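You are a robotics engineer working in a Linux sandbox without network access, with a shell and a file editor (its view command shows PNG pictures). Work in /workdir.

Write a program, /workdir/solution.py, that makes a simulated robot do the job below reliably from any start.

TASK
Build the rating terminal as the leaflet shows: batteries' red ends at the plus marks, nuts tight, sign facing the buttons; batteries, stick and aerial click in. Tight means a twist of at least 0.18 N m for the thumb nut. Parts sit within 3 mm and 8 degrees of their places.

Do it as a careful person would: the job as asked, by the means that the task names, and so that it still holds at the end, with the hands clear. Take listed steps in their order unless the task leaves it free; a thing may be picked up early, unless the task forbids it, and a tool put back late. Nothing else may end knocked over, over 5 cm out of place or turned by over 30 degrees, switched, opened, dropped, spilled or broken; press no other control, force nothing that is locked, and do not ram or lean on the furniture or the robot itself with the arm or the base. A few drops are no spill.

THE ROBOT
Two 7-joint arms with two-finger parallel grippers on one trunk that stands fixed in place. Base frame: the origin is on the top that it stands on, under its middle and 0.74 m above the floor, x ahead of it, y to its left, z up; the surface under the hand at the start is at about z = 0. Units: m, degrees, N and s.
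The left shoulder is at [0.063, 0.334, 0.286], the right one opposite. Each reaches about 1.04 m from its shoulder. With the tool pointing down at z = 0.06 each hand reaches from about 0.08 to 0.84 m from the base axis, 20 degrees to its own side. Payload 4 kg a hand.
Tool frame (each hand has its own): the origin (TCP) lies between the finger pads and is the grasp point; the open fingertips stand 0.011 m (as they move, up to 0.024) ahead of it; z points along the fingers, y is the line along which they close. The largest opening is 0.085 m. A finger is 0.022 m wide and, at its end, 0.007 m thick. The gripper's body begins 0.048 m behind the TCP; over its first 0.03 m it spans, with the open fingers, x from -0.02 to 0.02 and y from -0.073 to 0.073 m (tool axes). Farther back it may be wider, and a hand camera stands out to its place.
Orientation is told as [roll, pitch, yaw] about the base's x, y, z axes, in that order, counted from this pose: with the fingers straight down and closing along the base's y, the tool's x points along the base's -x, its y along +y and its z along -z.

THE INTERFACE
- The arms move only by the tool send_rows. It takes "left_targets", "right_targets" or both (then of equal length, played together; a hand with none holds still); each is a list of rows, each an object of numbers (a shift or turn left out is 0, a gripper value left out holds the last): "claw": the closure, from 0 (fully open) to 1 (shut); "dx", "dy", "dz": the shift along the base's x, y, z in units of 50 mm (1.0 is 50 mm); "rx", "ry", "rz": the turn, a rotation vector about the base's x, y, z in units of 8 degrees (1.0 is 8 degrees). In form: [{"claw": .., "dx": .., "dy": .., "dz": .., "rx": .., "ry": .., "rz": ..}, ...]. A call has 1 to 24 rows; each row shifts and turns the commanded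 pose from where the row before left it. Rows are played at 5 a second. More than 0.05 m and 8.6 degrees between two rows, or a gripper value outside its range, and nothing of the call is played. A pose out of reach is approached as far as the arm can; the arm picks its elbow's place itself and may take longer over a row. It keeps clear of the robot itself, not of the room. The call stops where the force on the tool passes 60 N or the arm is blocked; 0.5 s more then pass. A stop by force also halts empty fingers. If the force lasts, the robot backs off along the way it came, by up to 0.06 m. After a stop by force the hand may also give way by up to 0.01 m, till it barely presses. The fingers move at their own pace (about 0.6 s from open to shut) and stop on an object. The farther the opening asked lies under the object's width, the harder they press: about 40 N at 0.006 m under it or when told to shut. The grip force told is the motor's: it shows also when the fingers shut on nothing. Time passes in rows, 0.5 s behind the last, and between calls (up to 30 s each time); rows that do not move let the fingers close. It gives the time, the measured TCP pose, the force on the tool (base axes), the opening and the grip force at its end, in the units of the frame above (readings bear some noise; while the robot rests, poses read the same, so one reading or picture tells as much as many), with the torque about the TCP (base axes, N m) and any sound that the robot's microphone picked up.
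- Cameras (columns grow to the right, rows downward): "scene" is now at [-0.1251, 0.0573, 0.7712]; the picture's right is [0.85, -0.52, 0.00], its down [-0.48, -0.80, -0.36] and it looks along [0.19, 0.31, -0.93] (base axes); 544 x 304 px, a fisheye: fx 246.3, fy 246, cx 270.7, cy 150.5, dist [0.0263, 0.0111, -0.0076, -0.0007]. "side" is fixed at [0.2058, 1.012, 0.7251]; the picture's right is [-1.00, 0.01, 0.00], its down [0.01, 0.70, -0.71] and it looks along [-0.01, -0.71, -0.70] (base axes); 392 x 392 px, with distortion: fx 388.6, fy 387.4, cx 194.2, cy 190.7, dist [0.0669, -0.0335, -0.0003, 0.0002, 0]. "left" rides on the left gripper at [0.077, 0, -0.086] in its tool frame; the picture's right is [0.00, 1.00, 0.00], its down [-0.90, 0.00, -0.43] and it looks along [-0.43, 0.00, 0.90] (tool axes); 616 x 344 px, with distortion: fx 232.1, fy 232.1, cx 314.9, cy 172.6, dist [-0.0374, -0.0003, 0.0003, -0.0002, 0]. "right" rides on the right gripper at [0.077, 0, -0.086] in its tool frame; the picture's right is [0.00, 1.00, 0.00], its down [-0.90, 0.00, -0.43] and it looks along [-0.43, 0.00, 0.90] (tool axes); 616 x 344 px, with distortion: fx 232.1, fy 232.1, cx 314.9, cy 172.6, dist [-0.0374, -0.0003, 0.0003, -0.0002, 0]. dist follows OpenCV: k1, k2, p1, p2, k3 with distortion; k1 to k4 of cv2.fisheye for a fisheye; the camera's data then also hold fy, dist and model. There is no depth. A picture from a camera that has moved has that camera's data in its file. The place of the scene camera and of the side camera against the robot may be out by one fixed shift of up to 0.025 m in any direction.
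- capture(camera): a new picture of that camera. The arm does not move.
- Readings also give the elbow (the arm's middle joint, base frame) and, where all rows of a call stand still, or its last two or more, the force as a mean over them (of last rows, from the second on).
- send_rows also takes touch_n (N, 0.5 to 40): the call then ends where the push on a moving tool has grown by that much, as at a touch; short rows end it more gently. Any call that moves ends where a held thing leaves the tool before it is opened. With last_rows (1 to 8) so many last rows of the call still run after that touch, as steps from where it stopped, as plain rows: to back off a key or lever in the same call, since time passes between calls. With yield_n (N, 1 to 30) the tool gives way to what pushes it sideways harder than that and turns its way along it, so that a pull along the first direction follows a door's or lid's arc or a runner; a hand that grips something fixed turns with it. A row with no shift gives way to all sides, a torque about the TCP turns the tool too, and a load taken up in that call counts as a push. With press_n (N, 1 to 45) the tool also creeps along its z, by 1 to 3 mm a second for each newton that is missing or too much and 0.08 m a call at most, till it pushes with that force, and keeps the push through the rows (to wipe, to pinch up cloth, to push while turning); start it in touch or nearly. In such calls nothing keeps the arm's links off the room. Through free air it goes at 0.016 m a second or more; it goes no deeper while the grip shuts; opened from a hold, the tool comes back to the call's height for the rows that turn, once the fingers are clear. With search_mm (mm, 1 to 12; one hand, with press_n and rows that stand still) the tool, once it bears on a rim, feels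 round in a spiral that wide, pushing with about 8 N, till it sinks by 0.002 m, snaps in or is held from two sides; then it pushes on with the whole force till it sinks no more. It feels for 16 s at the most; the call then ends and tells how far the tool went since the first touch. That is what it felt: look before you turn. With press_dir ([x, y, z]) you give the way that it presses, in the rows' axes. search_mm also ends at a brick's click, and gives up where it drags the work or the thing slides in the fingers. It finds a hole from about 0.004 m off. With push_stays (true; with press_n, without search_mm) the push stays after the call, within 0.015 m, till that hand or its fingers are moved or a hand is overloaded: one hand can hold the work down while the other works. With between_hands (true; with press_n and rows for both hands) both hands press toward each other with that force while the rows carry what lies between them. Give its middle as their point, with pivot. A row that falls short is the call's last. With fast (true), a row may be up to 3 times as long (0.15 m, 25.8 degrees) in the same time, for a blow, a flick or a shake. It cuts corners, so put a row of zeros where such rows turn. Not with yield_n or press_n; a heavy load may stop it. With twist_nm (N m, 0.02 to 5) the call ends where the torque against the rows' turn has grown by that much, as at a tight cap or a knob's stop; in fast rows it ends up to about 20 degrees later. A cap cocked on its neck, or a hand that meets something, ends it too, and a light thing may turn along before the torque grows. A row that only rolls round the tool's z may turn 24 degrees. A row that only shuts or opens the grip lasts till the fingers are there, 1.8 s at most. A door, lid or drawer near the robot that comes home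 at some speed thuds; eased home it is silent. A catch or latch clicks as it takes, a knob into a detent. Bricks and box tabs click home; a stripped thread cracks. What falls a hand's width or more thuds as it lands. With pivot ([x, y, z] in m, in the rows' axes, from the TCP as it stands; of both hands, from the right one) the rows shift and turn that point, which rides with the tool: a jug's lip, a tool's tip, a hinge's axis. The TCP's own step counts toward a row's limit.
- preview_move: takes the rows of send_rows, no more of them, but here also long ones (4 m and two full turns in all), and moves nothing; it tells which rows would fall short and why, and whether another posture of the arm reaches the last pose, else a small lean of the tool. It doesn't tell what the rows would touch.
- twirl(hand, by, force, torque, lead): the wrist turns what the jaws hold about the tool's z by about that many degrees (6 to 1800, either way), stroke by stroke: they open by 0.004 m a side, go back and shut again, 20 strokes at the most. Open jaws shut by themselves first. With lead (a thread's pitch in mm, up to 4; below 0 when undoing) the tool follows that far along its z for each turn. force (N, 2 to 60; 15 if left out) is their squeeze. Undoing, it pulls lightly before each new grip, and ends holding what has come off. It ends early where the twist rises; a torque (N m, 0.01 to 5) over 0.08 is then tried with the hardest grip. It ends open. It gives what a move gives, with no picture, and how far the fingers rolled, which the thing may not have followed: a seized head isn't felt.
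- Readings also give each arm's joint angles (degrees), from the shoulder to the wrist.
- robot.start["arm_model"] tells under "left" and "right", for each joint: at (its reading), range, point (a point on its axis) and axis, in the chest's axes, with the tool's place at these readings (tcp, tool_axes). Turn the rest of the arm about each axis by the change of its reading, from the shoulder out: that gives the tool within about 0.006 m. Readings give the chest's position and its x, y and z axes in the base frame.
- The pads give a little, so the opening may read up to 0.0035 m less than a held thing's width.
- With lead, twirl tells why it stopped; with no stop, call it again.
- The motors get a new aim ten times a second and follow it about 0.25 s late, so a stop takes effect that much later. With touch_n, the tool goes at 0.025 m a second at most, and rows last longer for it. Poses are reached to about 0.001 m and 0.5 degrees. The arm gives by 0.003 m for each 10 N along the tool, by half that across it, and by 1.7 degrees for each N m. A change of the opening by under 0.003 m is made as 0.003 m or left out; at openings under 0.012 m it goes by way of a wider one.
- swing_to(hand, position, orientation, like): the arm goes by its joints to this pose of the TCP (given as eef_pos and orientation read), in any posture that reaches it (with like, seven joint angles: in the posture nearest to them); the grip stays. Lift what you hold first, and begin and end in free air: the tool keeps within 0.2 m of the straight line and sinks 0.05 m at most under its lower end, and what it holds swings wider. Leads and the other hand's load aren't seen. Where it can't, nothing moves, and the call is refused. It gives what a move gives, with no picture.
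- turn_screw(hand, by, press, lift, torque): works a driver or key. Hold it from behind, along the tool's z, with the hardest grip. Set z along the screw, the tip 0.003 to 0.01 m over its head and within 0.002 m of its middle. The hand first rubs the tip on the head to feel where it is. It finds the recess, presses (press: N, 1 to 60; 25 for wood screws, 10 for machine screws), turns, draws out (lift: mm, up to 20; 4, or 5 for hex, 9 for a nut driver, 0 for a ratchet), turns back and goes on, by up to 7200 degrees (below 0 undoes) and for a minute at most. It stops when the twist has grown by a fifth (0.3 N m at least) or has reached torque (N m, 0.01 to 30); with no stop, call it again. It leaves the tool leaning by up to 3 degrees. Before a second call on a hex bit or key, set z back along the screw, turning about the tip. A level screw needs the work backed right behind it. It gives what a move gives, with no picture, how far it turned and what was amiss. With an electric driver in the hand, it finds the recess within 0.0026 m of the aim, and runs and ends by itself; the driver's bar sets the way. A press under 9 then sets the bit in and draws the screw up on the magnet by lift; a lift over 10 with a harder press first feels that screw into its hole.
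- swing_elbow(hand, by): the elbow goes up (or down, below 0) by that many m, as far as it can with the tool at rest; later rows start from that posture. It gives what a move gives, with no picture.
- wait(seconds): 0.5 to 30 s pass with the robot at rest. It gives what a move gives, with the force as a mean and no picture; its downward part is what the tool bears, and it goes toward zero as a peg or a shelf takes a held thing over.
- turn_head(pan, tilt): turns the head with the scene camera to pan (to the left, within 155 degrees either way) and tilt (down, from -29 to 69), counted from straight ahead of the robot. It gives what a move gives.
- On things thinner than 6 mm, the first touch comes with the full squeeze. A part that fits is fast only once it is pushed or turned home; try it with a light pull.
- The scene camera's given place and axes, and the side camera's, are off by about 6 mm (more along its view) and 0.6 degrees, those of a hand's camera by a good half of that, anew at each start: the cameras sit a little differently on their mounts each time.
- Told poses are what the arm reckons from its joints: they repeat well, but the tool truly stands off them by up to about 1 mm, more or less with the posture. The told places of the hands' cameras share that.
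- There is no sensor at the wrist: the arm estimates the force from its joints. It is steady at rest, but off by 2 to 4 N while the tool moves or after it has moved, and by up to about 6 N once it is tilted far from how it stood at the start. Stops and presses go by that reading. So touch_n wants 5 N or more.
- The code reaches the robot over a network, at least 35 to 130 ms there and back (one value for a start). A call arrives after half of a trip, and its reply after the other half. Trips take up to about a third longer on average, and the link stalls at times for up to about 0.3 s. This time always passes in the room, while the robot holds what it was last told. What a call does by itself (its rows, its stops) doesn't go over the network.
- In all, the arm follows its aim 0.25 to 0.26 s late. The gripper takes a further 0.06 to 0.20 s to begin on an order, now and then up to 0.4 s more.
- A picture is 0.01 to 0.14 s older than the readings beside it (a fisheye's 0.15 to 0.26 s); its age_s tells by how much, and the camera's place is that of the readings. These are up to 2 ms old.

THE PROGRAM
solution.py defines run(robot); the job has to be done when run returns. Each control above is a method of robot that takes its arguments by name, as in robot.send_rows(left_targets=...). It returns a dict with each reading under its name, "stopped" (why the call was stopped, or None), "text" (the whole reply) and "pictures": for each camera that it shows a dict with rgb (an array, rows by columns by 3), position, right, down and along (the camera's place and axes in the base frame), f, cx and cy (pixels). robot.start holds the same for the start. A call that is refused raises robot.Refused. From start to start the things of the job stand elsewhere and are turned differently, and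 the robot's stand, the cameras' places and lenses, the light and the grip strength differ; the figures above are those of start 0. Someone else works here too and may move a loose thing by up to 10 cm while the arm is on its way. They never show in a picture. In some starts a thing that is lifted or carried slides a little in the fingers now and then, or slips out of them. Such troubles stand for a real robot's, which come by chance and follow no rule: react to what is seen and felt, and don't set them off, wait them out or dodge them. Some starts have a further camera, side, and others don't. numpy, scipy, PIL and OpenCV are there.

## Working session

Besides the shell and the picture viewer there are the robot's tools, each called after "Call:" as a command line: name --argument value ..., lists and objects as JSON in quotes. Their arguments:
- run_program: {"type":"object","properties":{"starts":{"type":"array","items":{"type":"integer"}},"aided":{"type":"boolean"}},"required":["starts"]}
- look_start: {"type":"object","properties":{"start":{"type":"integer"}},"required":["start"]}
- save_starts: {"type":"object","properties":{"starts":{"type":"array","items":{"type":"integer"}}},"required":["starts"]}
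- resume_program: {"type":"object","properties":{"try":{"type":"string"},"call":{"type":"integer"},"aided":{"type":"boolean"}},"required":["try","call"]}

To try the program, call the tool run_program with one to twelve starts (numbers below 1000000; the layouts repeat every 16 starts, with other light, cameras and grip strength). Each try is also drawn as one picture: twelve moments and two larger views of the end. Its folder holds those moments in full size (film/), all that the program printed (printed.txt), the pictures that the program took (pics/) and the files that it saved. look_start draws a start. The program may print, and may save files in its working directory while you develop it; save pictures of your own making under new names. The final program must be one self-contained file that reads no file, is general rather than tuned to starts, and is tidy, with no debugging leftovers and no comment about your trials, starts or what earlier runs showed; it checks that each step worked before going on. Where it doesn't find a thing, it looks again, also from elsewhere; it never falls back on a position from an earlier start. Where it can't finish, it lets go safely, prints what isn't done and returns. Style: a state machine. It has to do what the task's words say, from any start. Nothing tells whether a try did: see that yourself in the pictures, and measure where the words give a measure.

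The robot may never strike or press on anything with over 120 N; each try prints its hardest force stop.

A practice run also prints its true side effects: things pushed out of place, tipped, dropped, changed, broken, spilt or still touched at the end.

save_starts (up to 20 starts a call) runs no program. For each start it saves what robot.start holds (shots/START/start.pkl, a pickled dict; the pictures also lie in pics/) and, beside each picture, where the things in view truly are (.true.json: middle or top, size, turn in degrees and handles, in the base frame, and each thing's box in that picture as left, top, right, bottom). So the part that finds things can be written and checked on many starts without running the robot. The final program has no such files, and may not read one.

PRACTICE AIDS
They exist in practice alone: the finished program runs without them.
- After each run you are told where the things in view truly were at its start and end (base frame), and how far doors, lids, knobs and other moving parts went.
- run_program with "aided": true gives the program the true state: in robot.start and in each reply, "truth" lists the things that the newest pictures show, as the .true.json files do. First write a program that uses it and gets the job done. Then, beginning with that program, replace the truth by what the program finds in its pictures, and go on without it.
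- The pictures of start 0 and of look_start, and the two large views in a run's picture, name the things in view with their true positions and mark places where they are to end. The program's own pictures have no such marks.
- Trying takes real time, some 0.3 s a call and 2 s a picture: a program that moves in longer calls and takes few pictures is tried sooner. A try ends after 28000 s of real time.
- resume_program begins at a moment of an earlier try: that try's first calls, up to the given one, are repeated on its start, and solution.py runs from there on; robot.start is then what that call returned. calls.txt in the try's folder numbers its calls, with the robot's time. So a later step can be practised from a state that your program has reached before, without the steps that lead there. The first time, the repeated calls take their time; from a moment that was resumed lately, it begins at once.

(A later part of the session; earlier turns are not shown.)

```bash
cd /workdir; cat src/15_models.py src/35_parts.py
```

```text
# --------------------------------------------------------------------------- the things (sizes in mm)

WOOD, WHITE, STEEL, BLACK = (200, 170, 120), (225, 228, 228), (205, 205, 205), (36, 37, 40)
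HOLE, SLATE, GREY, BRASS = (6, 6, 8), (105, 113, 124), (132, 139, 149), (185, 145, 35)
UNSEEN = (20, 20, 20)  # marks solids that only hide things: their edges are never matched
PAINTS = {"red": (200, 38, 30), "orange": (230, 120, 20), "yellow": (230, 200, 35), "teal": (22, 150, 160),
          "green": (35, 155, 55), "purple": (105, 38, 165), "blue": (25, 78, 180), "black": BLACK}
BUTTON_COLOURS = ("red", "orange", "yellow", "teal", "green")
SIDES = (-1, 1)
BAYS, BAY_Y, MARK_X, MARK_Y = (-67, 0, 67), 36, 20, 16
FLOOR, RAILS, RIM, PLATE_SEAT = 7.2, 11.6, 28.6, 30
STUD_X, STUD_Y, BUTTON_Y, BUTTON_PITCH, BLOCK_Y, SOCKET_X = 113, 36, -34, 42, 46, 67
PLATE_TOP, BOARD_TOP, TRAY_TOP = 3.8, 3, 12


def case_shape():
    wall, shaded = (130, 140, 155), (70, 78, 92)
    solids = [box(0, 0, 264, 134, 0, FLOOR, SLATE, None)]
    solids += [box(0, BUTTON_Y + side * 15, 236, 6, FLOOR, RAILS, (128, 138, 150), "top") for side in SIDES]
    for side in SIDES:
        solids += [box(0, side * 68.1, 270, 3.8, 0, RIM, wall, "all"), box(side * 133.1, 0, 3.8, 132.4, 0, RIM, wall, "all"),
                   rod(side * STUD_X, STUD_Y, 7, FLOOR, RIM - 0.1, shaded), rod(side * STUD_X, STUD_Y, 7, RIM - 0.1, RIM, wall, "top"),
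                   rod(side * STUD_X, STUD_Y, 2.8, RIM, 44, STEEL), rod(side * 110, BUTTON_Y, 2.3, FLOOR, 21, shaded, None)]
    for x in BAYS:
        solids.append(box(x, BAY_Y, 36, 8, FLOOR, 10.5, BLACK))
        for side in SIDES:
            solids += [patch(x + side * MARK_X, MARK_Y, 9.2, 2.6, FLOOR, (235, 170, 160)),
                       box(x + side * 27.3, BAY_Y, 2.3, 10, FLOOR, 20.5, shaded, None),
                       patch(x + side * 27.3, BAY_Y, 2.3, 10, 20.5, STEEL)]
            solids += [box(x + side * 18, BAY_Y + across * 9, 5.7, 2.7, FLOOR, 18, BLACK) for across in SIDES]
    return Shape(solids)


def board_shape():
    solids = [box(0, 0, 236, 42, 0, BOARD_TOP, (35, 130, 60), "all", [(side * 110, 0, 2.95) for side in SIDES])]
    solids += [rod(k * BUTTON_PITCH, 0, 8.9, BOARD_TOP, 12, (55, 55, 60), "all", 4.1) for k in range(-2, 3)]
    for side in SIDES:
        solids += [box((k - 1.5) * BUTTON_PITCH, side * 11.1, 9, 6, BOARD_TOP, 4, (50, 52, 55), "top") for k in range(4)]
        solids.append(patch(0, side * 17, 200, 3, BOARD_TOP, (175, 165, 70)))
    return Shape(solids)


def plate_shape():
    holes = [(k * BUTTON_PITCH, BUTTON_Y, 14.7) for k in range(-2, 3)] + [(side * STUD_X, STUD_Y, 3.3) for side in SIDES]
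    solids = [box(0, 0, 270, 140, 0, PLATE_TOP, WHITE, "all", holes),
              box(0, BLOCK_Y, 82, 18, PLATE_TOP, 19.8, WHITE), patch(0, BLOCK_Y, 70.6, 4.6, 19.8, BLACK),
              box(-SOCKET_X, BLOCK_Y, 21.6, 13.6, PLATE_TOP, 16.2, (50, 50, 50), "all"), patch(-SOCKET_X, BLOCK_Y, 12.7, 5.3, 16.2, HOLE),
              rod(SOCKET_X, BLOCK_Y, 6.1, PLATE_TOP, 7.8, BRASS, "all"), rod(SOCKET_X, BLOCK_Y, 2.55, 7.8, 14.8, BRASS)]
    solids += [patch((k - 2) * BUTTON_PITCH, -10, 29.7, 7.6, PLATE_TOP, PAINTS[name]) for k, name in enumerate(BUTTON_COLOURS)]
    return Shape(solids)


def tray_shape():
    solids = [box(0, 0, 250, 210, 0, TRAY_TOP, GREY, "all"), box(0, 87, 84, 20, TRAY_TOP, 28, GREY)]
    solids += [rod(50 * k, -80, 4.3, TRAY_TOP, TRAY_TOP + 0.05, HOLE, "top") for k in range(-2, 3)]
    solids += [box(38 * k + 19, y, 5, 3, TRAY_TOP, 16, GREY, None) for k in range(-3, 3) for y in (-34, -15)]
    return Shape(solids)


def button_shape(paint):
    return Shape([rod(0, 0, 3.7, 0, 7, paint, None), rod(0, 0, 17.15, 7, 10, paint, "all"),
                  rod(0, 0, 14, 10, 24, paint, "flanks"), cone(0, 0, 14, 12.1, 24, 30, paint)])


CASE, BOARD, PLATE, TRAY = case_shape(), board_shape(), plate_shape(), tray_shape()
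BATTERY = Shape([rod(0, 0, 7, -24.5, 9, BLACK, "all"), rod(0, 0, 7, 9, 24.5, PAINTS["red"], "all")])
NUT = Shape([rod(0, 0, 12.8, -2.2, 7, BLACK, "all", 3.2), rod(0, 0, 7, -7, -2.2, BLACK, "all", 3.2)])
STICK = Shape([box(0, 0, 12, 4.5, 0, 9, (165, 165, 170)), box(0, 0, 17.4, 8.6, 9, 41.7, PAINTS["purple"], "all")])
AERIAL = Shape([rod(0, 0, 6.3, 0, 28, BLACK, "all"), cone(0, 0, 6.3, 3.9, 28, 79, BLACK)])
SIGN = Shape([box(0, 0, 70, 4, 0, 75, PAINTS["blue"], "all")])
LEAFLET = Shape([box(0, 75 + 6.5 * k, 434, 194 - 13 * k, 22.5 * k, 22.5 * k + 22.5, UNSEEN, None) for k in range(12)])
WALL = Shape([box(0, -500, 3000, 1000, -500, 1500, UNSEEN, None)])
PLATE_REST = Shape([box(0, 100, 136, 276, -100, 100, UNSEEN, None)])  # in the frame of the board that lies on it
FOOTPRINT = np.concatenate([points for points, _ in box(0, 0, 270, 140, 0, 7, UNSEEN, "top").outline(10 * MM)])
TRUNK = Shape([rod(0, 0, 51, 0, 50, UNSEEN, None), rod(0, 0, 44, 50, 88, UNSEEN, None), box(-21, 0, 158, 56, 86, 109, UNSEEN, None),
               box(-25, 0, 85, 34, 109, 400, UNSEEN, None), box(-90, 0, 140, 150, 400, 850, UNSEEN, None)]
              + [rod(60, side * 330, 48, 0, 340, UNSEEN, None) for side in SIDES])

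NOMINAL_MOUNT = frame(Rotation.from_euler("ZXZ", (-90, 25.5, 180), degrees=True).as_matrix(), (0.077, 0, -0.0857))
FULL_OPENING = 0.085
TURNING_HAND = np.array([(*(out * compass(degrees) + z * EZ), 0.023) for out, z in ((0.08, 0.165), (0.068, 0.228))
                         for degrees in range(0, 360, 15)])  # the balls that the camera sweeps through above a nut


def fingertip(width):
    """How far the fingertips stand ahead of the TCP at this opening."""
    return np.sqrt(0.0575 ** 2 - (width / 2 - 0.0057) ** 2) - 0.033


def finger_shape(width, matched=False):
    """The fingers as their own camera sees them: to match with a picture, or to hide what is behind."""
    y, tip = width / 2 / MM, fingertip(width) / MM
    solids = []
    for side in SIDES:
        if matched:
            solids += [box(0, side * (y + 4.15), 22, 5.1, tip - 37.5, tip - 3.5, (250, 250, 250), "all"),
                       box(0, side * (y + 0.8), 21.8, 1.6, tip - 37.5, tip - 3.5, BLACK, "all"),
                       box(0, side * (y + 0.8), 15, 1.6, tip - 3.5, tip - 0.4, BLACK, None),
                       box(0, side * (y + 10), 15, 6.5, tip - 39.5, tip - 7.5, BLACK, "all")]
        else:
            solids += [box(0, side * (y + 3.6), 22.6, 7.2, tip - 38, tip - 2.5, UNSEEN, None),
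                       box(0, side * (y + 7), 16, 14, tip - 40, tip + 0.3, UNSEEN, None)]
        solids += [box(0, side * (y + 18), 28, 32, tip - 62, tip - 42, UNSEEN, None),
                   box(0, side * (37 + y / 2), 40, 64 + y / 4, -95, tip - 56, UNSEEN, None)]
    return Shape(solids + [box(0, 0, 72, 80, -150, -68, UNSEEN, None)])


@functools.lru_cache(maxsize=None)
def hand_balls(width):
    """The gripper, its camera and the wrist as balls (x, y, z, radius) in the tool's frame."""
    y, tip = width / 2 / MM, fingertip(width) / MM
    half = [(x, y + dy, tip, 0) for x in (-11, -5.5, 0, 5.5, 11) for dy in (0, 3.7, 7.4)]
    half += [(x, y + 3.7, tip - z, 3.7) for x in (-7.5, -2.5, 2.5, 7.5) for z in range(4, 39, 5)]
    half += [(x, y + 7.3 + max(0, z - 14) * 0.3, tip - z, 6) for x in (-3, 3) for z in range(13, 45, 6)]
    half += [(x, y + dy, tip - 50, 9) for x in (-7, 7) for dy in (9, 23)]
    half += [(x, (y + 23) * (1 - t) + (55 + y / 5) * t, (tip - 50) * (1 - t) - 85 * t, 10) for x in (-9, 9) for t in (0.33, 0.67, 1)]
    half += [(x, y / 2 + 12, tip / 2 - 52, 12) for x in (-8, 8)] + [(62, 25, -160, 24), (0, 10, -102, 38)]
    rest = [(80, 0, -97, 22), (55, 0, -118, 16), (-48, 0, -110, 22), (0, 0, -140, 42)] + [(0, 0, -z, 48) for z in (185, 230, 275, 320)]
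    half = np.array(half, float)
    return np.concatenate([half, half * (1, -1, 1, 1), np.array(rest, float)]) * MM


# --------------------------------------------------------------------------- the parts and how to hold them

HOVER = 0.055
ROUND = [turn(EZ, degrees) for degrees in range(0, 360, 15)]
PITCHES = (0, -15, 15, -30, 30, -45, 45)

Hold = collections.namedtuple("Hold", "tool width cost")
Grasp = collections.namedtuple("Grasp", "tool spin opening cost")
Move = collections.namedtuple("Move", "arm hold pick place goal cost")


@dataclasses.dataclass
class Kind:
    """What is known of a sort of part."""

    finder: object
    holds: list
    spins: list  # the turns that leave it as it was
    rests: list  # the attitudes in which it may be put down on the way
    depth: float  # how far it goes down from the rim of its seat
    clicks: bool = False
    screws: bool = False


def holds(point, width, depths, azimuths=(0,), side=0, pitches=PITCHES, cost=0.0):
    """Tool poses in a part's frame that grip it at point, coming from above or turned by `side` about the closing axis.

    The fingers' foremost corner passes the point by one of the depths; all sizes are in mm.
    """
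    found = []
    for azimuth, pitch, (rank, depth) in itertools.product(azimuths, pitches, enumerate(depths)):
        lean = np.sign(pitch)
        corner = pointing(np.multiply(point, MM), azimuth, side) @ shift(-lean * max(3, 11 - 0.3 * abs(pitch)) * MM, 0, depth * MM)
        tool = corner @ turn(EY, pitch) @ shift(lean * 11 * MM, 0, -fingertip(width * MM))
        found.append(Hold(tool, width * MM, cost + 0.8 * rank + (pitch / 45) ** 2))
    return found


def endwise(width, depth, cost):
    """The hold that closes on the two ends of a round part."""
    return [hold._replace(tool=turn(EX, 90) @ hold.tool) for hold in holds((0, 0, 0), width, [depth], (0, 180), pitches=[0], cost=cost)]


def all_ways(attitude):
    return [spin @ attitude for spin in ROUND[::2]]


def button_kind(paint):
    finder = Small(button_shape(paint), [(EX, 0, 1, 7), (EX, 0, 0.95), (EX, 14, 0.85), (EX, 27, 0.9), (EX, 97, 0.85), (EX, 180, 0.85)])
    grips = holds((0, 0, 19), 28, (7, 3)) + holds((0, 0, 8.5), 34.4, (6,), side=180, cost=1)
    return Kind(finder, grips, ROUND, ROUND[:1] + all_ways(turn(EX, 97)), 7 * MM)


LYING = [(EX, 90, 0.88), (EX, -90, 0.88)]
LAID = all_ways(turn(EX, 90)) + all_ways(turn(EX, -90))
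TRAY_FINDER = Flat(TRAY, "grey", [0], slack((6, 6, 0.3), (0.1, 0.1, 3)))
CASE_FINDER = Flat(CASE, "grey", [0], slack((6, 6, 0.3), (0.1, 0.1, 3)))
BOARD_KIND = Kind(Flat(BOARD, "green", [0.014, 0], slack((6, 6, 2), (2, 1, 3)), BUTTON_PITCH * MM),
                  [hold for azimuth in range(0, 180, 30) for hold in holds((0, 0, 8), 17.8, [3.5], [azimuth], cost=abs(azimuth - 90) / 45)],
                  ROUND[::12], ROUND[:12:2], 9.6 * MM)
PLATE_KIND = Kind(Flat(PLATE, "white", [0.014, 0], slack((6, 6, 2), (3, 3, 3))),
                  holds((0, BLOCK_Y, 13), 18, [6.5], (0, 180)), ROUND[:1], ROUND[::2], 18 * MM)
BATTERY_KIND = Kind(Small(BATTERY, [(EX, 90, 1), (EX, 73, 0.9), (EX, 107, 0.9), (EX, 0, 0.88), (EX, 180, 0.88)]),
                    holds((0, 0, 0), 14, (5.5, 3.5), side=90) + holds((0, 0, 0), 14, (5.5, 3.5), side=-90) + endwise(49, 5.5, 4),
                    ROUND, LAID[:12], 7 * MM, clicks=True)
NUT_KIND = Kind(Small(NUT, [(EX, 0, 1), (EX, 20, 0.88), (EX, 90, 0.9)]),
                holds((0, 0, 0), 25.6, (5, 2)) + holds((0, 0, 0), 25.6, [7], side=90, pitches=[0], cost=2) + endwise(14, 5, 2),
                ROUND + [spin @ turn(EX, 180) for spin in ROUND], ROUND[:1] + LAID[:6], 10 * MM, screws=True)
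STICK_KIND = Kind(Small(STICK, [(EX, 0, 1, 8)] + LYING + [(EY, 90, 0.85), (EY, -90, 0.85)]),
                  holds((0, 0, 32), 8.6, (12, 7), (0, 180)) + holds((0, 0, 32), 17.4, (12, 3), (90, 270), cost=0.5),
                  ROUND[:1], LAID, 7.2 * MM, clicks=True)
AERIAL_KIND = Kind(Small(AERIAL, [(EX, 0, 1), (EX, 90, 0.9)]), holds((0, 0, 21), 12.6, (9, 4.5)),
                   ROUND, ROUND[:1] + LAID[:12], 7 * MM, clicks=True)
SIGN_KIND = Kind(Printed(SIGN, [(EX, 0, 1, 15)] + LYING), holds((0, 0, 63), 4, [12], (0, 180)), ROUND[:1], LAID, 14 * MM)


class Thing:
    """Something on the table. A part also has its seat in the case's frame, and a guide to find the seat by."""

    def __init__(self, name, finder, kind=None, guide=None, seat=None, home=None):
        self.name, self.finder, self.shape = name, finder, finder.shape
        self.kind, self.guide, self.seat, self.home = kind, guide, seat, home
        self.pose = self.last_seen = None
        self.fitted, self.inspected, self.tries = False, False, 0

    @property
    def centre(self):
        return carry(self.pose, self.shape.middle)

    def lose(self):
        """Marks it as something that has to be looked for, around where it was."""
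        self.last_seen, self.pose, self.fitted = self.centre, None, False


def part(name, kind, guide, x, y, z, attitude=np.eye(4), home=None):
    return Thing(name, kind.finder, kind, guide, shift(x * MM, y * MM, z * MM) @ attitude, home)


def parts_list(case):
    """The parts in the leaflet's order."""
    board = part("switch board", BOARD_KIND, case, 0, BUTTON_Y, RAILS)
    plate = part("face plate", PLATE_KIND, case, 0, 0, PLATE_SEAT)
    top = PLATE_SEAT + PLATE_TOP
    return ([part("battery", BATTERY_KIND, case, x, BAY_Y, 19, turn(EY, 90)) for x in BAYS] + [board]
            + [part(f"{colour} button", button_kind(PAINTS[colour]), board, (k - 2) * BUTTON_PITCH, BUTTON_Y, RAILS + 5)
               for k, colour in enumerate(BUTTON_COLOURS)] + [plate]
            + [part("thumb nut", NUT_KIND, plate, side * STUD_X, STUD_Y, top + 7) for side in SIDES]
            + [part("memory stick", STICK_KIND, plate, -SOCKET_X, BLOCK_Y, top + 5.2, home=shift(-0.09, 0.075, 0.004)),
               part("aerial", AERIAL_KIND, plate, SOCKET_X, BLOCK_Y, top + 4, home=shift(0.09, 0.075, 0.012)),
               part("sign", SIGN_KIND, plate, 0, BLOCK_Y, top + 2, home=shift(0, 0.087, 0.012))])


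def backed(tool, height):
    """The tool's pose drawn up by height, along the faces of its pads."""
    return moved(tool, height * unit(EZ - tool[2, 1] * tool[:3, 1]))


class Grasps:
    """The best grasp of a part at one pose, for each arm and hold. At its seat the hand should stand more upright."""

    def __init__(self, kind, pose, arms, bodies, whim, at_seat=False):
        self.kind, self.pose, self.bodies = kind, pose, bodies
        self.tools = pose @ np.array(kind.spins)[None] @ np.array([hold.tool for hold in kind.holds])[:, None]
        tools = self.tools.reshape(-1, 4, 4)
        lifted = tools + (shift(0, 0, HOVER) - np.eye(4))
        tilt, lean = np.degrees(np.arccos(np.clip(-tools[:, 2, 2], -1, 1))), np.degrees(np.arcsin(np.abs(tools[:, 2, 1]).clip(0, 1)))
        steepest = 7 if at_seat and kind.screws else 56
        awkward = np.where((tilt < steepest) & (lean < 16), (2.5 if at_seat else 1) * (tilt / 30) ** 2 + (lean / 8) ** 2, np.inf)
        self.least, self.settled = {}, {}
        for arm in arms:
            turned = (arm.postures(tools)[2] / 180) ** 2
            costs = awkward + 2 * arm.strain(tools) + arm.strain(lifted) + 0.5 * turned + whim * np.random.random(len(tools))
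            self.least[arm] = costs.reshape(self.tools.shape[:2])

    def crowding(self, tool, width, opening):
        """What it costs that the hand comes near other things on its way down."""
        wide, shut = hand_balls(round(opening, 4)), hand_balls(round(width + 0.6 * MM, 4))
        if clearance([backed(tool, h) for h in (0, 0.01, 0.025)], wide, [(self.kind.finder.shape, self.pose)], MM) < 0:
            return np.inf
        nearest = min(clearance([tool], balls, self.bodies, MM) for balls in (wide, shut))
        if nearest < -3 * MM:
            return np.inf
        room = clearance([backed(tool, h) for h in (0.004, 0.014, 0.03, HOVER)], wide, self.bodies, 5 * MM)
        return np.inf if room < -3 * MM else (4 + 3 * (0.5 - nearest / MM)) * (nearest < 0.5 * MM) + ((5 - room / MM) / 2.5) ** 2

    def best(self, arm, index):
        if (arm, index) not in self.settled:
            width, costs = self.kind.holds[index].width, self.least[arm][index]
            best = Grasp(None, None, None, np.inf)
            for k, (margin, extra) in itertools.product(np.argsort(costs), ((12 * MM, 0), (6 * MM, 0.7))):
                if costs[k] + extra < best.cost:
                    cost = costs[k] + extra + self.crowding(self.tools[index, k], width, width + margin)
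                    if cost < best.cost:
                        best = Grasp(self.tools[index, k], self.kind.spins[k], width + margin, cost)
            self.settled[arm, index] = best
        return self.settled[arm, index]


def best_move(source, target, limit=np.inf):
    """The cheapest way to take a part in one grip from the source (None: it is in the hand) to the target, or None."""
    ends = [target] + [source] * (source is not None)
    options = [(hold.cost + sum(end.least[arm][index].min() for end in ends), arm, index, hold)
               for arm in target.least for index, hold in enumerate(target.kind.holds)]
    move = None
    for bound, arm, index, hold in sorted(options, key=lambda option: option[0]):
        if bound >= limit:
            break
        grasps = [end.best(arm, index) for end in ends]
        cost = hold.cost + sum(grasp.cost for grasp in grasps)
        if cost < limit:
            move, limit = Move(arm, hold, grasps[-1], grasps[0], target.pose, cost), cost
    return move


def drags(start, bodies, suits):
    """Poses that suit the case and that it can be dragged to without nearing the bodies, the nearest first."""
    def gaps(pose):
        return np.array([shape.gap(carry(inverse(T) @ pose, FOOTPRINT)).min() for shape, T in bodies])

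    allowed, steps = np.minimum(0.015, gaps(start) - MM), np.arange(-12, 13) * 0.011
    for x, y, yaw in sorted(itertools.product(steps, steps, (0, -13, 13, -26, 26, -45, 45, -70, 70)),
                            key=lambda drag: (np.hypot(*drag[:2]) / 0.05) ** 3 + abs(drag[2] / 30) ** 3):
        goal = moved(start @ turn(EZ, yaw), (x, y, 0))
        if suits(goal) and all((gaps(pose) > allowed).all() for pose in between(start, goal, 0.01, 4)[::-1]):
            yield goal


def resting_places(kind, bodies, table, near):
    """For each of a part's rests: poses on the bare table with room around them, some near a point and some between the arms."""
    plan = GRID[::3, ::3]
    eye = np.array([0.3, 0.1, 30.0])
    bare = (cast(bodies, eye, unit(plan.reshape(-1, 3) - eye))[2] < 0).reshape(plan.shape[:2]) & table[::3, ::3]
    room = cv2.distanceTransform(np.pad(bare & (plan[..., 0] > 0.05), 1).astype(np.uint8), cv2.DIST_L2, 5)[1:-1, 1:-1] * 3 * CELL
    shape = kind.finder.shape
    for attitude in kind.rests:
        outline = carry(attitude, shape.corners - shape.middle)
        footprint = np.zeros((31, 31), np.uint8)
        cv2.fillConvexPoly(footprint, cv2.convexHull(np.round(outline[:, 1::-1] / (3 * CELL) + 15).astype(np.int32)), 1)
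        margin = cv2.erode(room, footprint)
        for wish in (near, (0.33, 0.0), (0.3, 0.3)):
            merit = np.where(margin > 0.02, 3 * np.minimum(margin, 0.07) - lengths(plan[..., :2] - wish[:2]), -np.inf)
            if merit.max() > -np.inf:
                spot = plan[np.unravel_index(merit.argmax(), merit.shape)]
                yield moved(attitude, spot - carry(attitude, shape.middle) - outline[:, 2].min() * EZ)
```

```bash
cd /workdir; cat dev/st.py dev/fb.py dev/fb.sh dev/fv.py dev/ed.py dev/mk.sh dev/sb.sh dev/lg.sh; diff /tmp/src_bak3/20_vision.py src/20_vision.py; diff /tmp/src_bak3/25_finding.py src/25_finding.py
```

```text
# load a saved state offline:  job=load('runs/012_start0', 74)
import glob,sys,os
_cwd=os.getcwd(); os.makedirs('/tmp/st',exist_ok=True); os.chdir('/tmp/st'); __name__='dev'
for f in sorted(glob.glob('/workdir/src/*.py'))+['/workdir/dev/harness.py']: exec(compile(open(f).read(),f,'exec'))
os.chdir('/workdir'); sys.path.insert(0,'dev'); from mont import mont
import json
fit=_fit
def load(run,n,name=''):
    job=_load(sorted(glob.glob(f'{sorted(glob.glob("runs/"+run+"*"))[0]}/states/{n:04d}_{name}*'))[-1],None)[0]
    for a,b in zip(job.parts,parts_list(job.case)): a.kind,a.finder,a.shape,a.home=b.kind,b.finder,b.shape,b.home; a.seat[:3,3]=b.seat[:3,3]
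    return job
def picfile(run,n):
    d=sorted(glob.glob("runs/"+run+"*"))[0]; caps=[int(l.split()[0]) for l in open(d+'/calls.txt') if 'capture' in l]
    fs=sorted((f for f in glob.glob(d+'/pics/*.png') if not os.path.basename(f).startswith('000_')),key=lambda f:int(os.path.basename(f).split('_')[0]))
    return fs[caps.index(n)-len(caps)]
def pic(run,n,job,w=None):
    f=picfile(run,n); p=json.load(open(f[:-3]+'json')); p['rgb']=cv2.imread(f)[:,:,::-1].copy()
    a=job.left if 'left' in f else job.right; v=View(p,a.mount,a.width if w is None else w,a.offset); return v
def overlay(v,items,others=(),s=3,size=None,centre=None):
    im=cv2.resize(np.clip(v.rgb,0,255).astype(np.uint8)[:,:,::-1],None,fx=s,fy=s,interpolation=cv2.INTER_CUBIC).copy()
    for (sh,T),col in zip(items,[(255,0,255),(0,255,0),(255,255,0),(0,255,255)]*9):
        e=Edges(v,sh,T,[b for b in list(others)+list(items) if b[1] is not T]+v.hiding)
        for p in v.project(carry(T,e.points)): cv2.circle(im,tuple(np.round((p*s+(s-1)/2)*8).astype(int)),7,col,-1,cv2.LINE_AA,3)
    if size:
        c=v.project(carry(items[0][1],items[0][0].middle) if centre is None else centre)*s; im=cv2.getRectSubPix(im,(size*s,size*s),(float(round(c[0])),float(round(c[1]))))
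    return im
def mload(i,pat='*choose*',k=0): return _load(sorted(glob.glob(f'/tmp/mock{i}/states/{pat}'))[k],None)[0]
def top(job,extra=(),s=700):
    im=np.full((int(.8*s),int(1.3*s),3),255,np.uint8); P=lambda p:np.round(np.c_[(0.85-p[:,1])*s,(0.7-p[:,0])*s]).astype(np.int32)
    for (sh,T),col in [(b,(0,0,0)) for b in job.bodies()+job.rest]+[(b,(0,0,255)) for b in extra]:
        if sh is WALL: continue
        for so in (sh.solids if sh is TRUNK else [None]):
            cv2.polylines(im,[cv2.convexHull(P(carry(T,so.corners() if so else sh.corners)))],True,col,1,cv2.LINE_AA)
        if sh is CASE:
            for p in P(carry(T,[(-.113,.036,0),(.113,.036,0)])): cv2.circle(im,tuple(map(int,p)),4,col,-1)
    return im
def calviews(run,side):
    d=sorted(glob.glob("runs/"+run+"*"))[0]; S=sorted(glob.glob(d+'/states/*')); a=int(os.path.basename([s for s in S if 'calibrate' in s][-1])[:4]); b=int(os.path.basename([s for s in S if 'find_parts' in s][-1])[:4])
    job=load(run,a,'calibrate'); caps=[int(l.split()[0]) for l in open(d+'/calls.txt') if 'capture' in l and a<int(l.split()[0])<=b and side in picfile(run,int(l.split()[0]))]
    return job,[pic(run,n,job,w) for n,w in zip(caps,(.085,.03,.06,.015))]
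def state(run,name,k=0): return load(run,int(os.path.basename(sorted(glob.glob(f'{sorted(glob.glob("runs/"+run+"*"))[0]}/states/*{name}*'))[k])[:4]),name)
exec(open('/workdir/dev/data.py').read().split('def truth')[0].split('\n',99)[0]) if 0 else None
def true_things(i):
    out=[]
    for f in sorted(glob.glob(f'/workdir/shots/{i%16}/pics/*true.json')):
        j=json.load(open(f))
        for t in (j if isinstance(j,list) else j['things']):
            if not any(u['name']==t['name'] and u['centre']==t['centre'] for u in out): out.append(t)
    return out
def true_tray(i):
    t=[t for t in true_things(i) if 'sign' in t['name']][0]; return level(*t['centre'][:2],0,t['yaw'])@shift(0,-.087,0)
# finder benchmark on the saved pick states: fb.py name-pattern run-glob...
import sys; A=sys.argv[:]
exec(open('/workdir/dev/st.py').read())
import re
res=collections.defaultdict(list)
for g in A[2:]:
  for d in sorted(glob.glob('runs/'+g)):
    run=os.path.basename(d)
    for l in open(d+'/log.txt'):
        m=re.match(r'\[(\d+) t=.*\] pick +\[(.*?)\] tip(\d+) \| (.*?) \[(.*?)\] t(\d+)',l)
        if not m or not re.search(A[1],m[4]): continue
        c=(np.array(m[2].split(),float)+np.array(m[5].split(),float))*MM
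        job=load(run,int(m[1]),'pick'); t=job.part
        if length(c-t.centre)>.03: continue
        job.tray.pose=true_tray(int(run.split('start')[1]))@shift(0,0,0); job.tray.pose[2,3]=0
        if run=='030_start6' and 'nut' in t.name: continue
        ev=Evidence(job.views,job.bodies(t)); rng=np.random.default_rng(int(m[1]))
        if isinstance(t.finder,Small): T,q=t.finder.at(ev,carry(t.pose,t.shape.tinted[-1][1].mean(0))+rng.normal(size=3)*(.002,.002,0))
        else: T,q=t.finder.refine(ev,t.pose)
        if T is None: print(run,m[1],t.name,'NONE'); continue
        e=(carry(T,t.shape.middle)-c)*1e3; tip=angle(T[:3,2],EZ); bad=length(e[:2])>2.8 or abs(e[2])>2.2 or ('battery' not in t.name and abs(tip-int(m[6]))>8)
        res[t.name.split()[-1]].append(np.r_[e,q])
        if bad or q<.55: print(run,m[1],t.name,e.round(1),round(tip),'true',m[6],round(q,2),flush=True)
for k,v in res.items(): v=np.array(v); print(k,len(v),'mean',v.mean(0),'sd',v.std(0),'minq',v[:,3].min().round(2))
export OMP_NUM_THREADS=1 OPENBLAS_NUM_THREADS=1; cd /workdir; R=${R:-"030_start* 029_start12"}; set -f
python dev/fb.py button $R > /tmp/b1.txt & python dev/fb.py "${1:-nut|batt|stick|aerial|sign}" $R > /tmp/b2.txt; wait; cat /tmp/b1.txt /tmp/b2.txt
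# view the finder's result at pick states: fv.py run n run n ...
import sys; A=sys.argv[:]
exec(open('/workdir/dev/st.py').read())
ims=[]
for run,n in zip(A[1::2],A[2::2]):
    job=load(run,int(n),'pick'); t=job.part; job.tray.pose=true_tray(int(run.split('start')[1])); ev=Evidence(job.views,job.bodies(t))
    T,q=t.finder.at(ev,carry(t.pose,t.shape.tinted[-1][1].mean(0)))
    ims.append(np.vstack([overlay(v,[(t.shape,T)],job.bodies(t),s=4,size=76) for v in (job.views*2)[:2]]))
cv2.imwrite('/tmp/a.png',np.hstack(ims))
import glob
def sub(p,a,b):
    p=glob.glob('/workdir/src/'+p+'*')[0] if '/' not in p else p
    s=open(p).read(); assert s.count(a)>=1,(p,a); open(p,'w').write(s.replace(a,b))
def cut(p,a,b,new=''):
    f=glob.glob('/workdir/src/'+p+'*')[0]; s=open(f).read(); i=s.index(a); j=s.index(b,i); open(f,'w').write(s[:i]+new+s[j:])
#!/bin/bash
# usage: mk.sh [RESUME path] [STOP expr] [VERBOSE]
cd /workdir; cat src/[0-4]*.py dev/harness.py > solution.py
R=${1:+$(realpath $1)}
echo "RESUME='$R'; VERBOSE=${3:-0}; STOP=lambda job,state: ${2:-False}" >> solution.py
[ -n "$EXTRA" ] && cat $EXTRA >> solution.py
python -m py_compile solution.py && rm -rf __pycache__
#!/bin/bash
# setbacks of a run: sb.sh NNN
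cd /workdir; for d in $(ls -dv runs/$1_start*); do echo "== $d"; grep -n -E "SETB|drag |STAGE" $d/log.txt | cut -c1-${W:-130} | awk '{k=$0; sub(/^[0-9]+:/,"",k); k=substr(k,1,45); if(!(k in c)){o[++n]=k; f[k]=$0}; c[k]++} END{for(i=1;i<=n;i++)print c[o[i]]"x "f[o[i]]}'; done
#!/bin/bash
# compact log of a run: lg.sh 019 [start]
cat /workdir/runs/$1_start${2:-*}/log.txt | sed 's/the \(left\|right\) tool went since the first touch//; s/stopped in row [0-9]* (\(left\|right\) hand)//; s/, or is held from two sides.*//; s/  */ /g' | tr -d "{}'" | cut -c1-${W:-200}
25c25,26
<     shares = {name: ramp(-np.abs(wrap(hue - middle)), -spread, 3) * ramp(saturation, least, 0.07) * ramp(chroma, 75 * least + 6, 8)
---
>     despite_sheen = saturation + np.maximum(chroma - 95, 0) / 250
>     shares = {name: ramp(-np.abs(wrap(hue - middle)), -spread, 3) * ramp(despite_sheen, least, 0.07) * ramp(chroma, 75 * least + 6, 8)
128c129,131
<         vivid = np.ptp(colours, axis=2) * (owners == 0) * (shape.reach < 0.06)
---
>         own = (owners == 0) & (shape.reach < 0.06)
>         crease = own.all(1) & (lengths(unit(colours[:, 1]) - unit(colours[:, 2])) < 1e-3)
>         vivid = np.ptp(colours, axis=2) * own * ~crease[:, None]
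130a134
>         colours[crease] *= 250 / lengths(colours[crease]).max(1)[:, None, None]
136a141
>         self.crease = crease[good, None]
150a156
>         agree = np.where(self.crease, 1.0, agree)
153c159
<         score = np.sqrt(size) * agree * peak * np.exp(-0.5 * (offsets / (0.9 * span)) ** 2)
---
>         score = np.sqrt(np.where(self.crease, np.minimum(size, 12), size)) * agree * peak * np.exp(-0.5 * (offsets / (0.9 * span)) ** 2)
```

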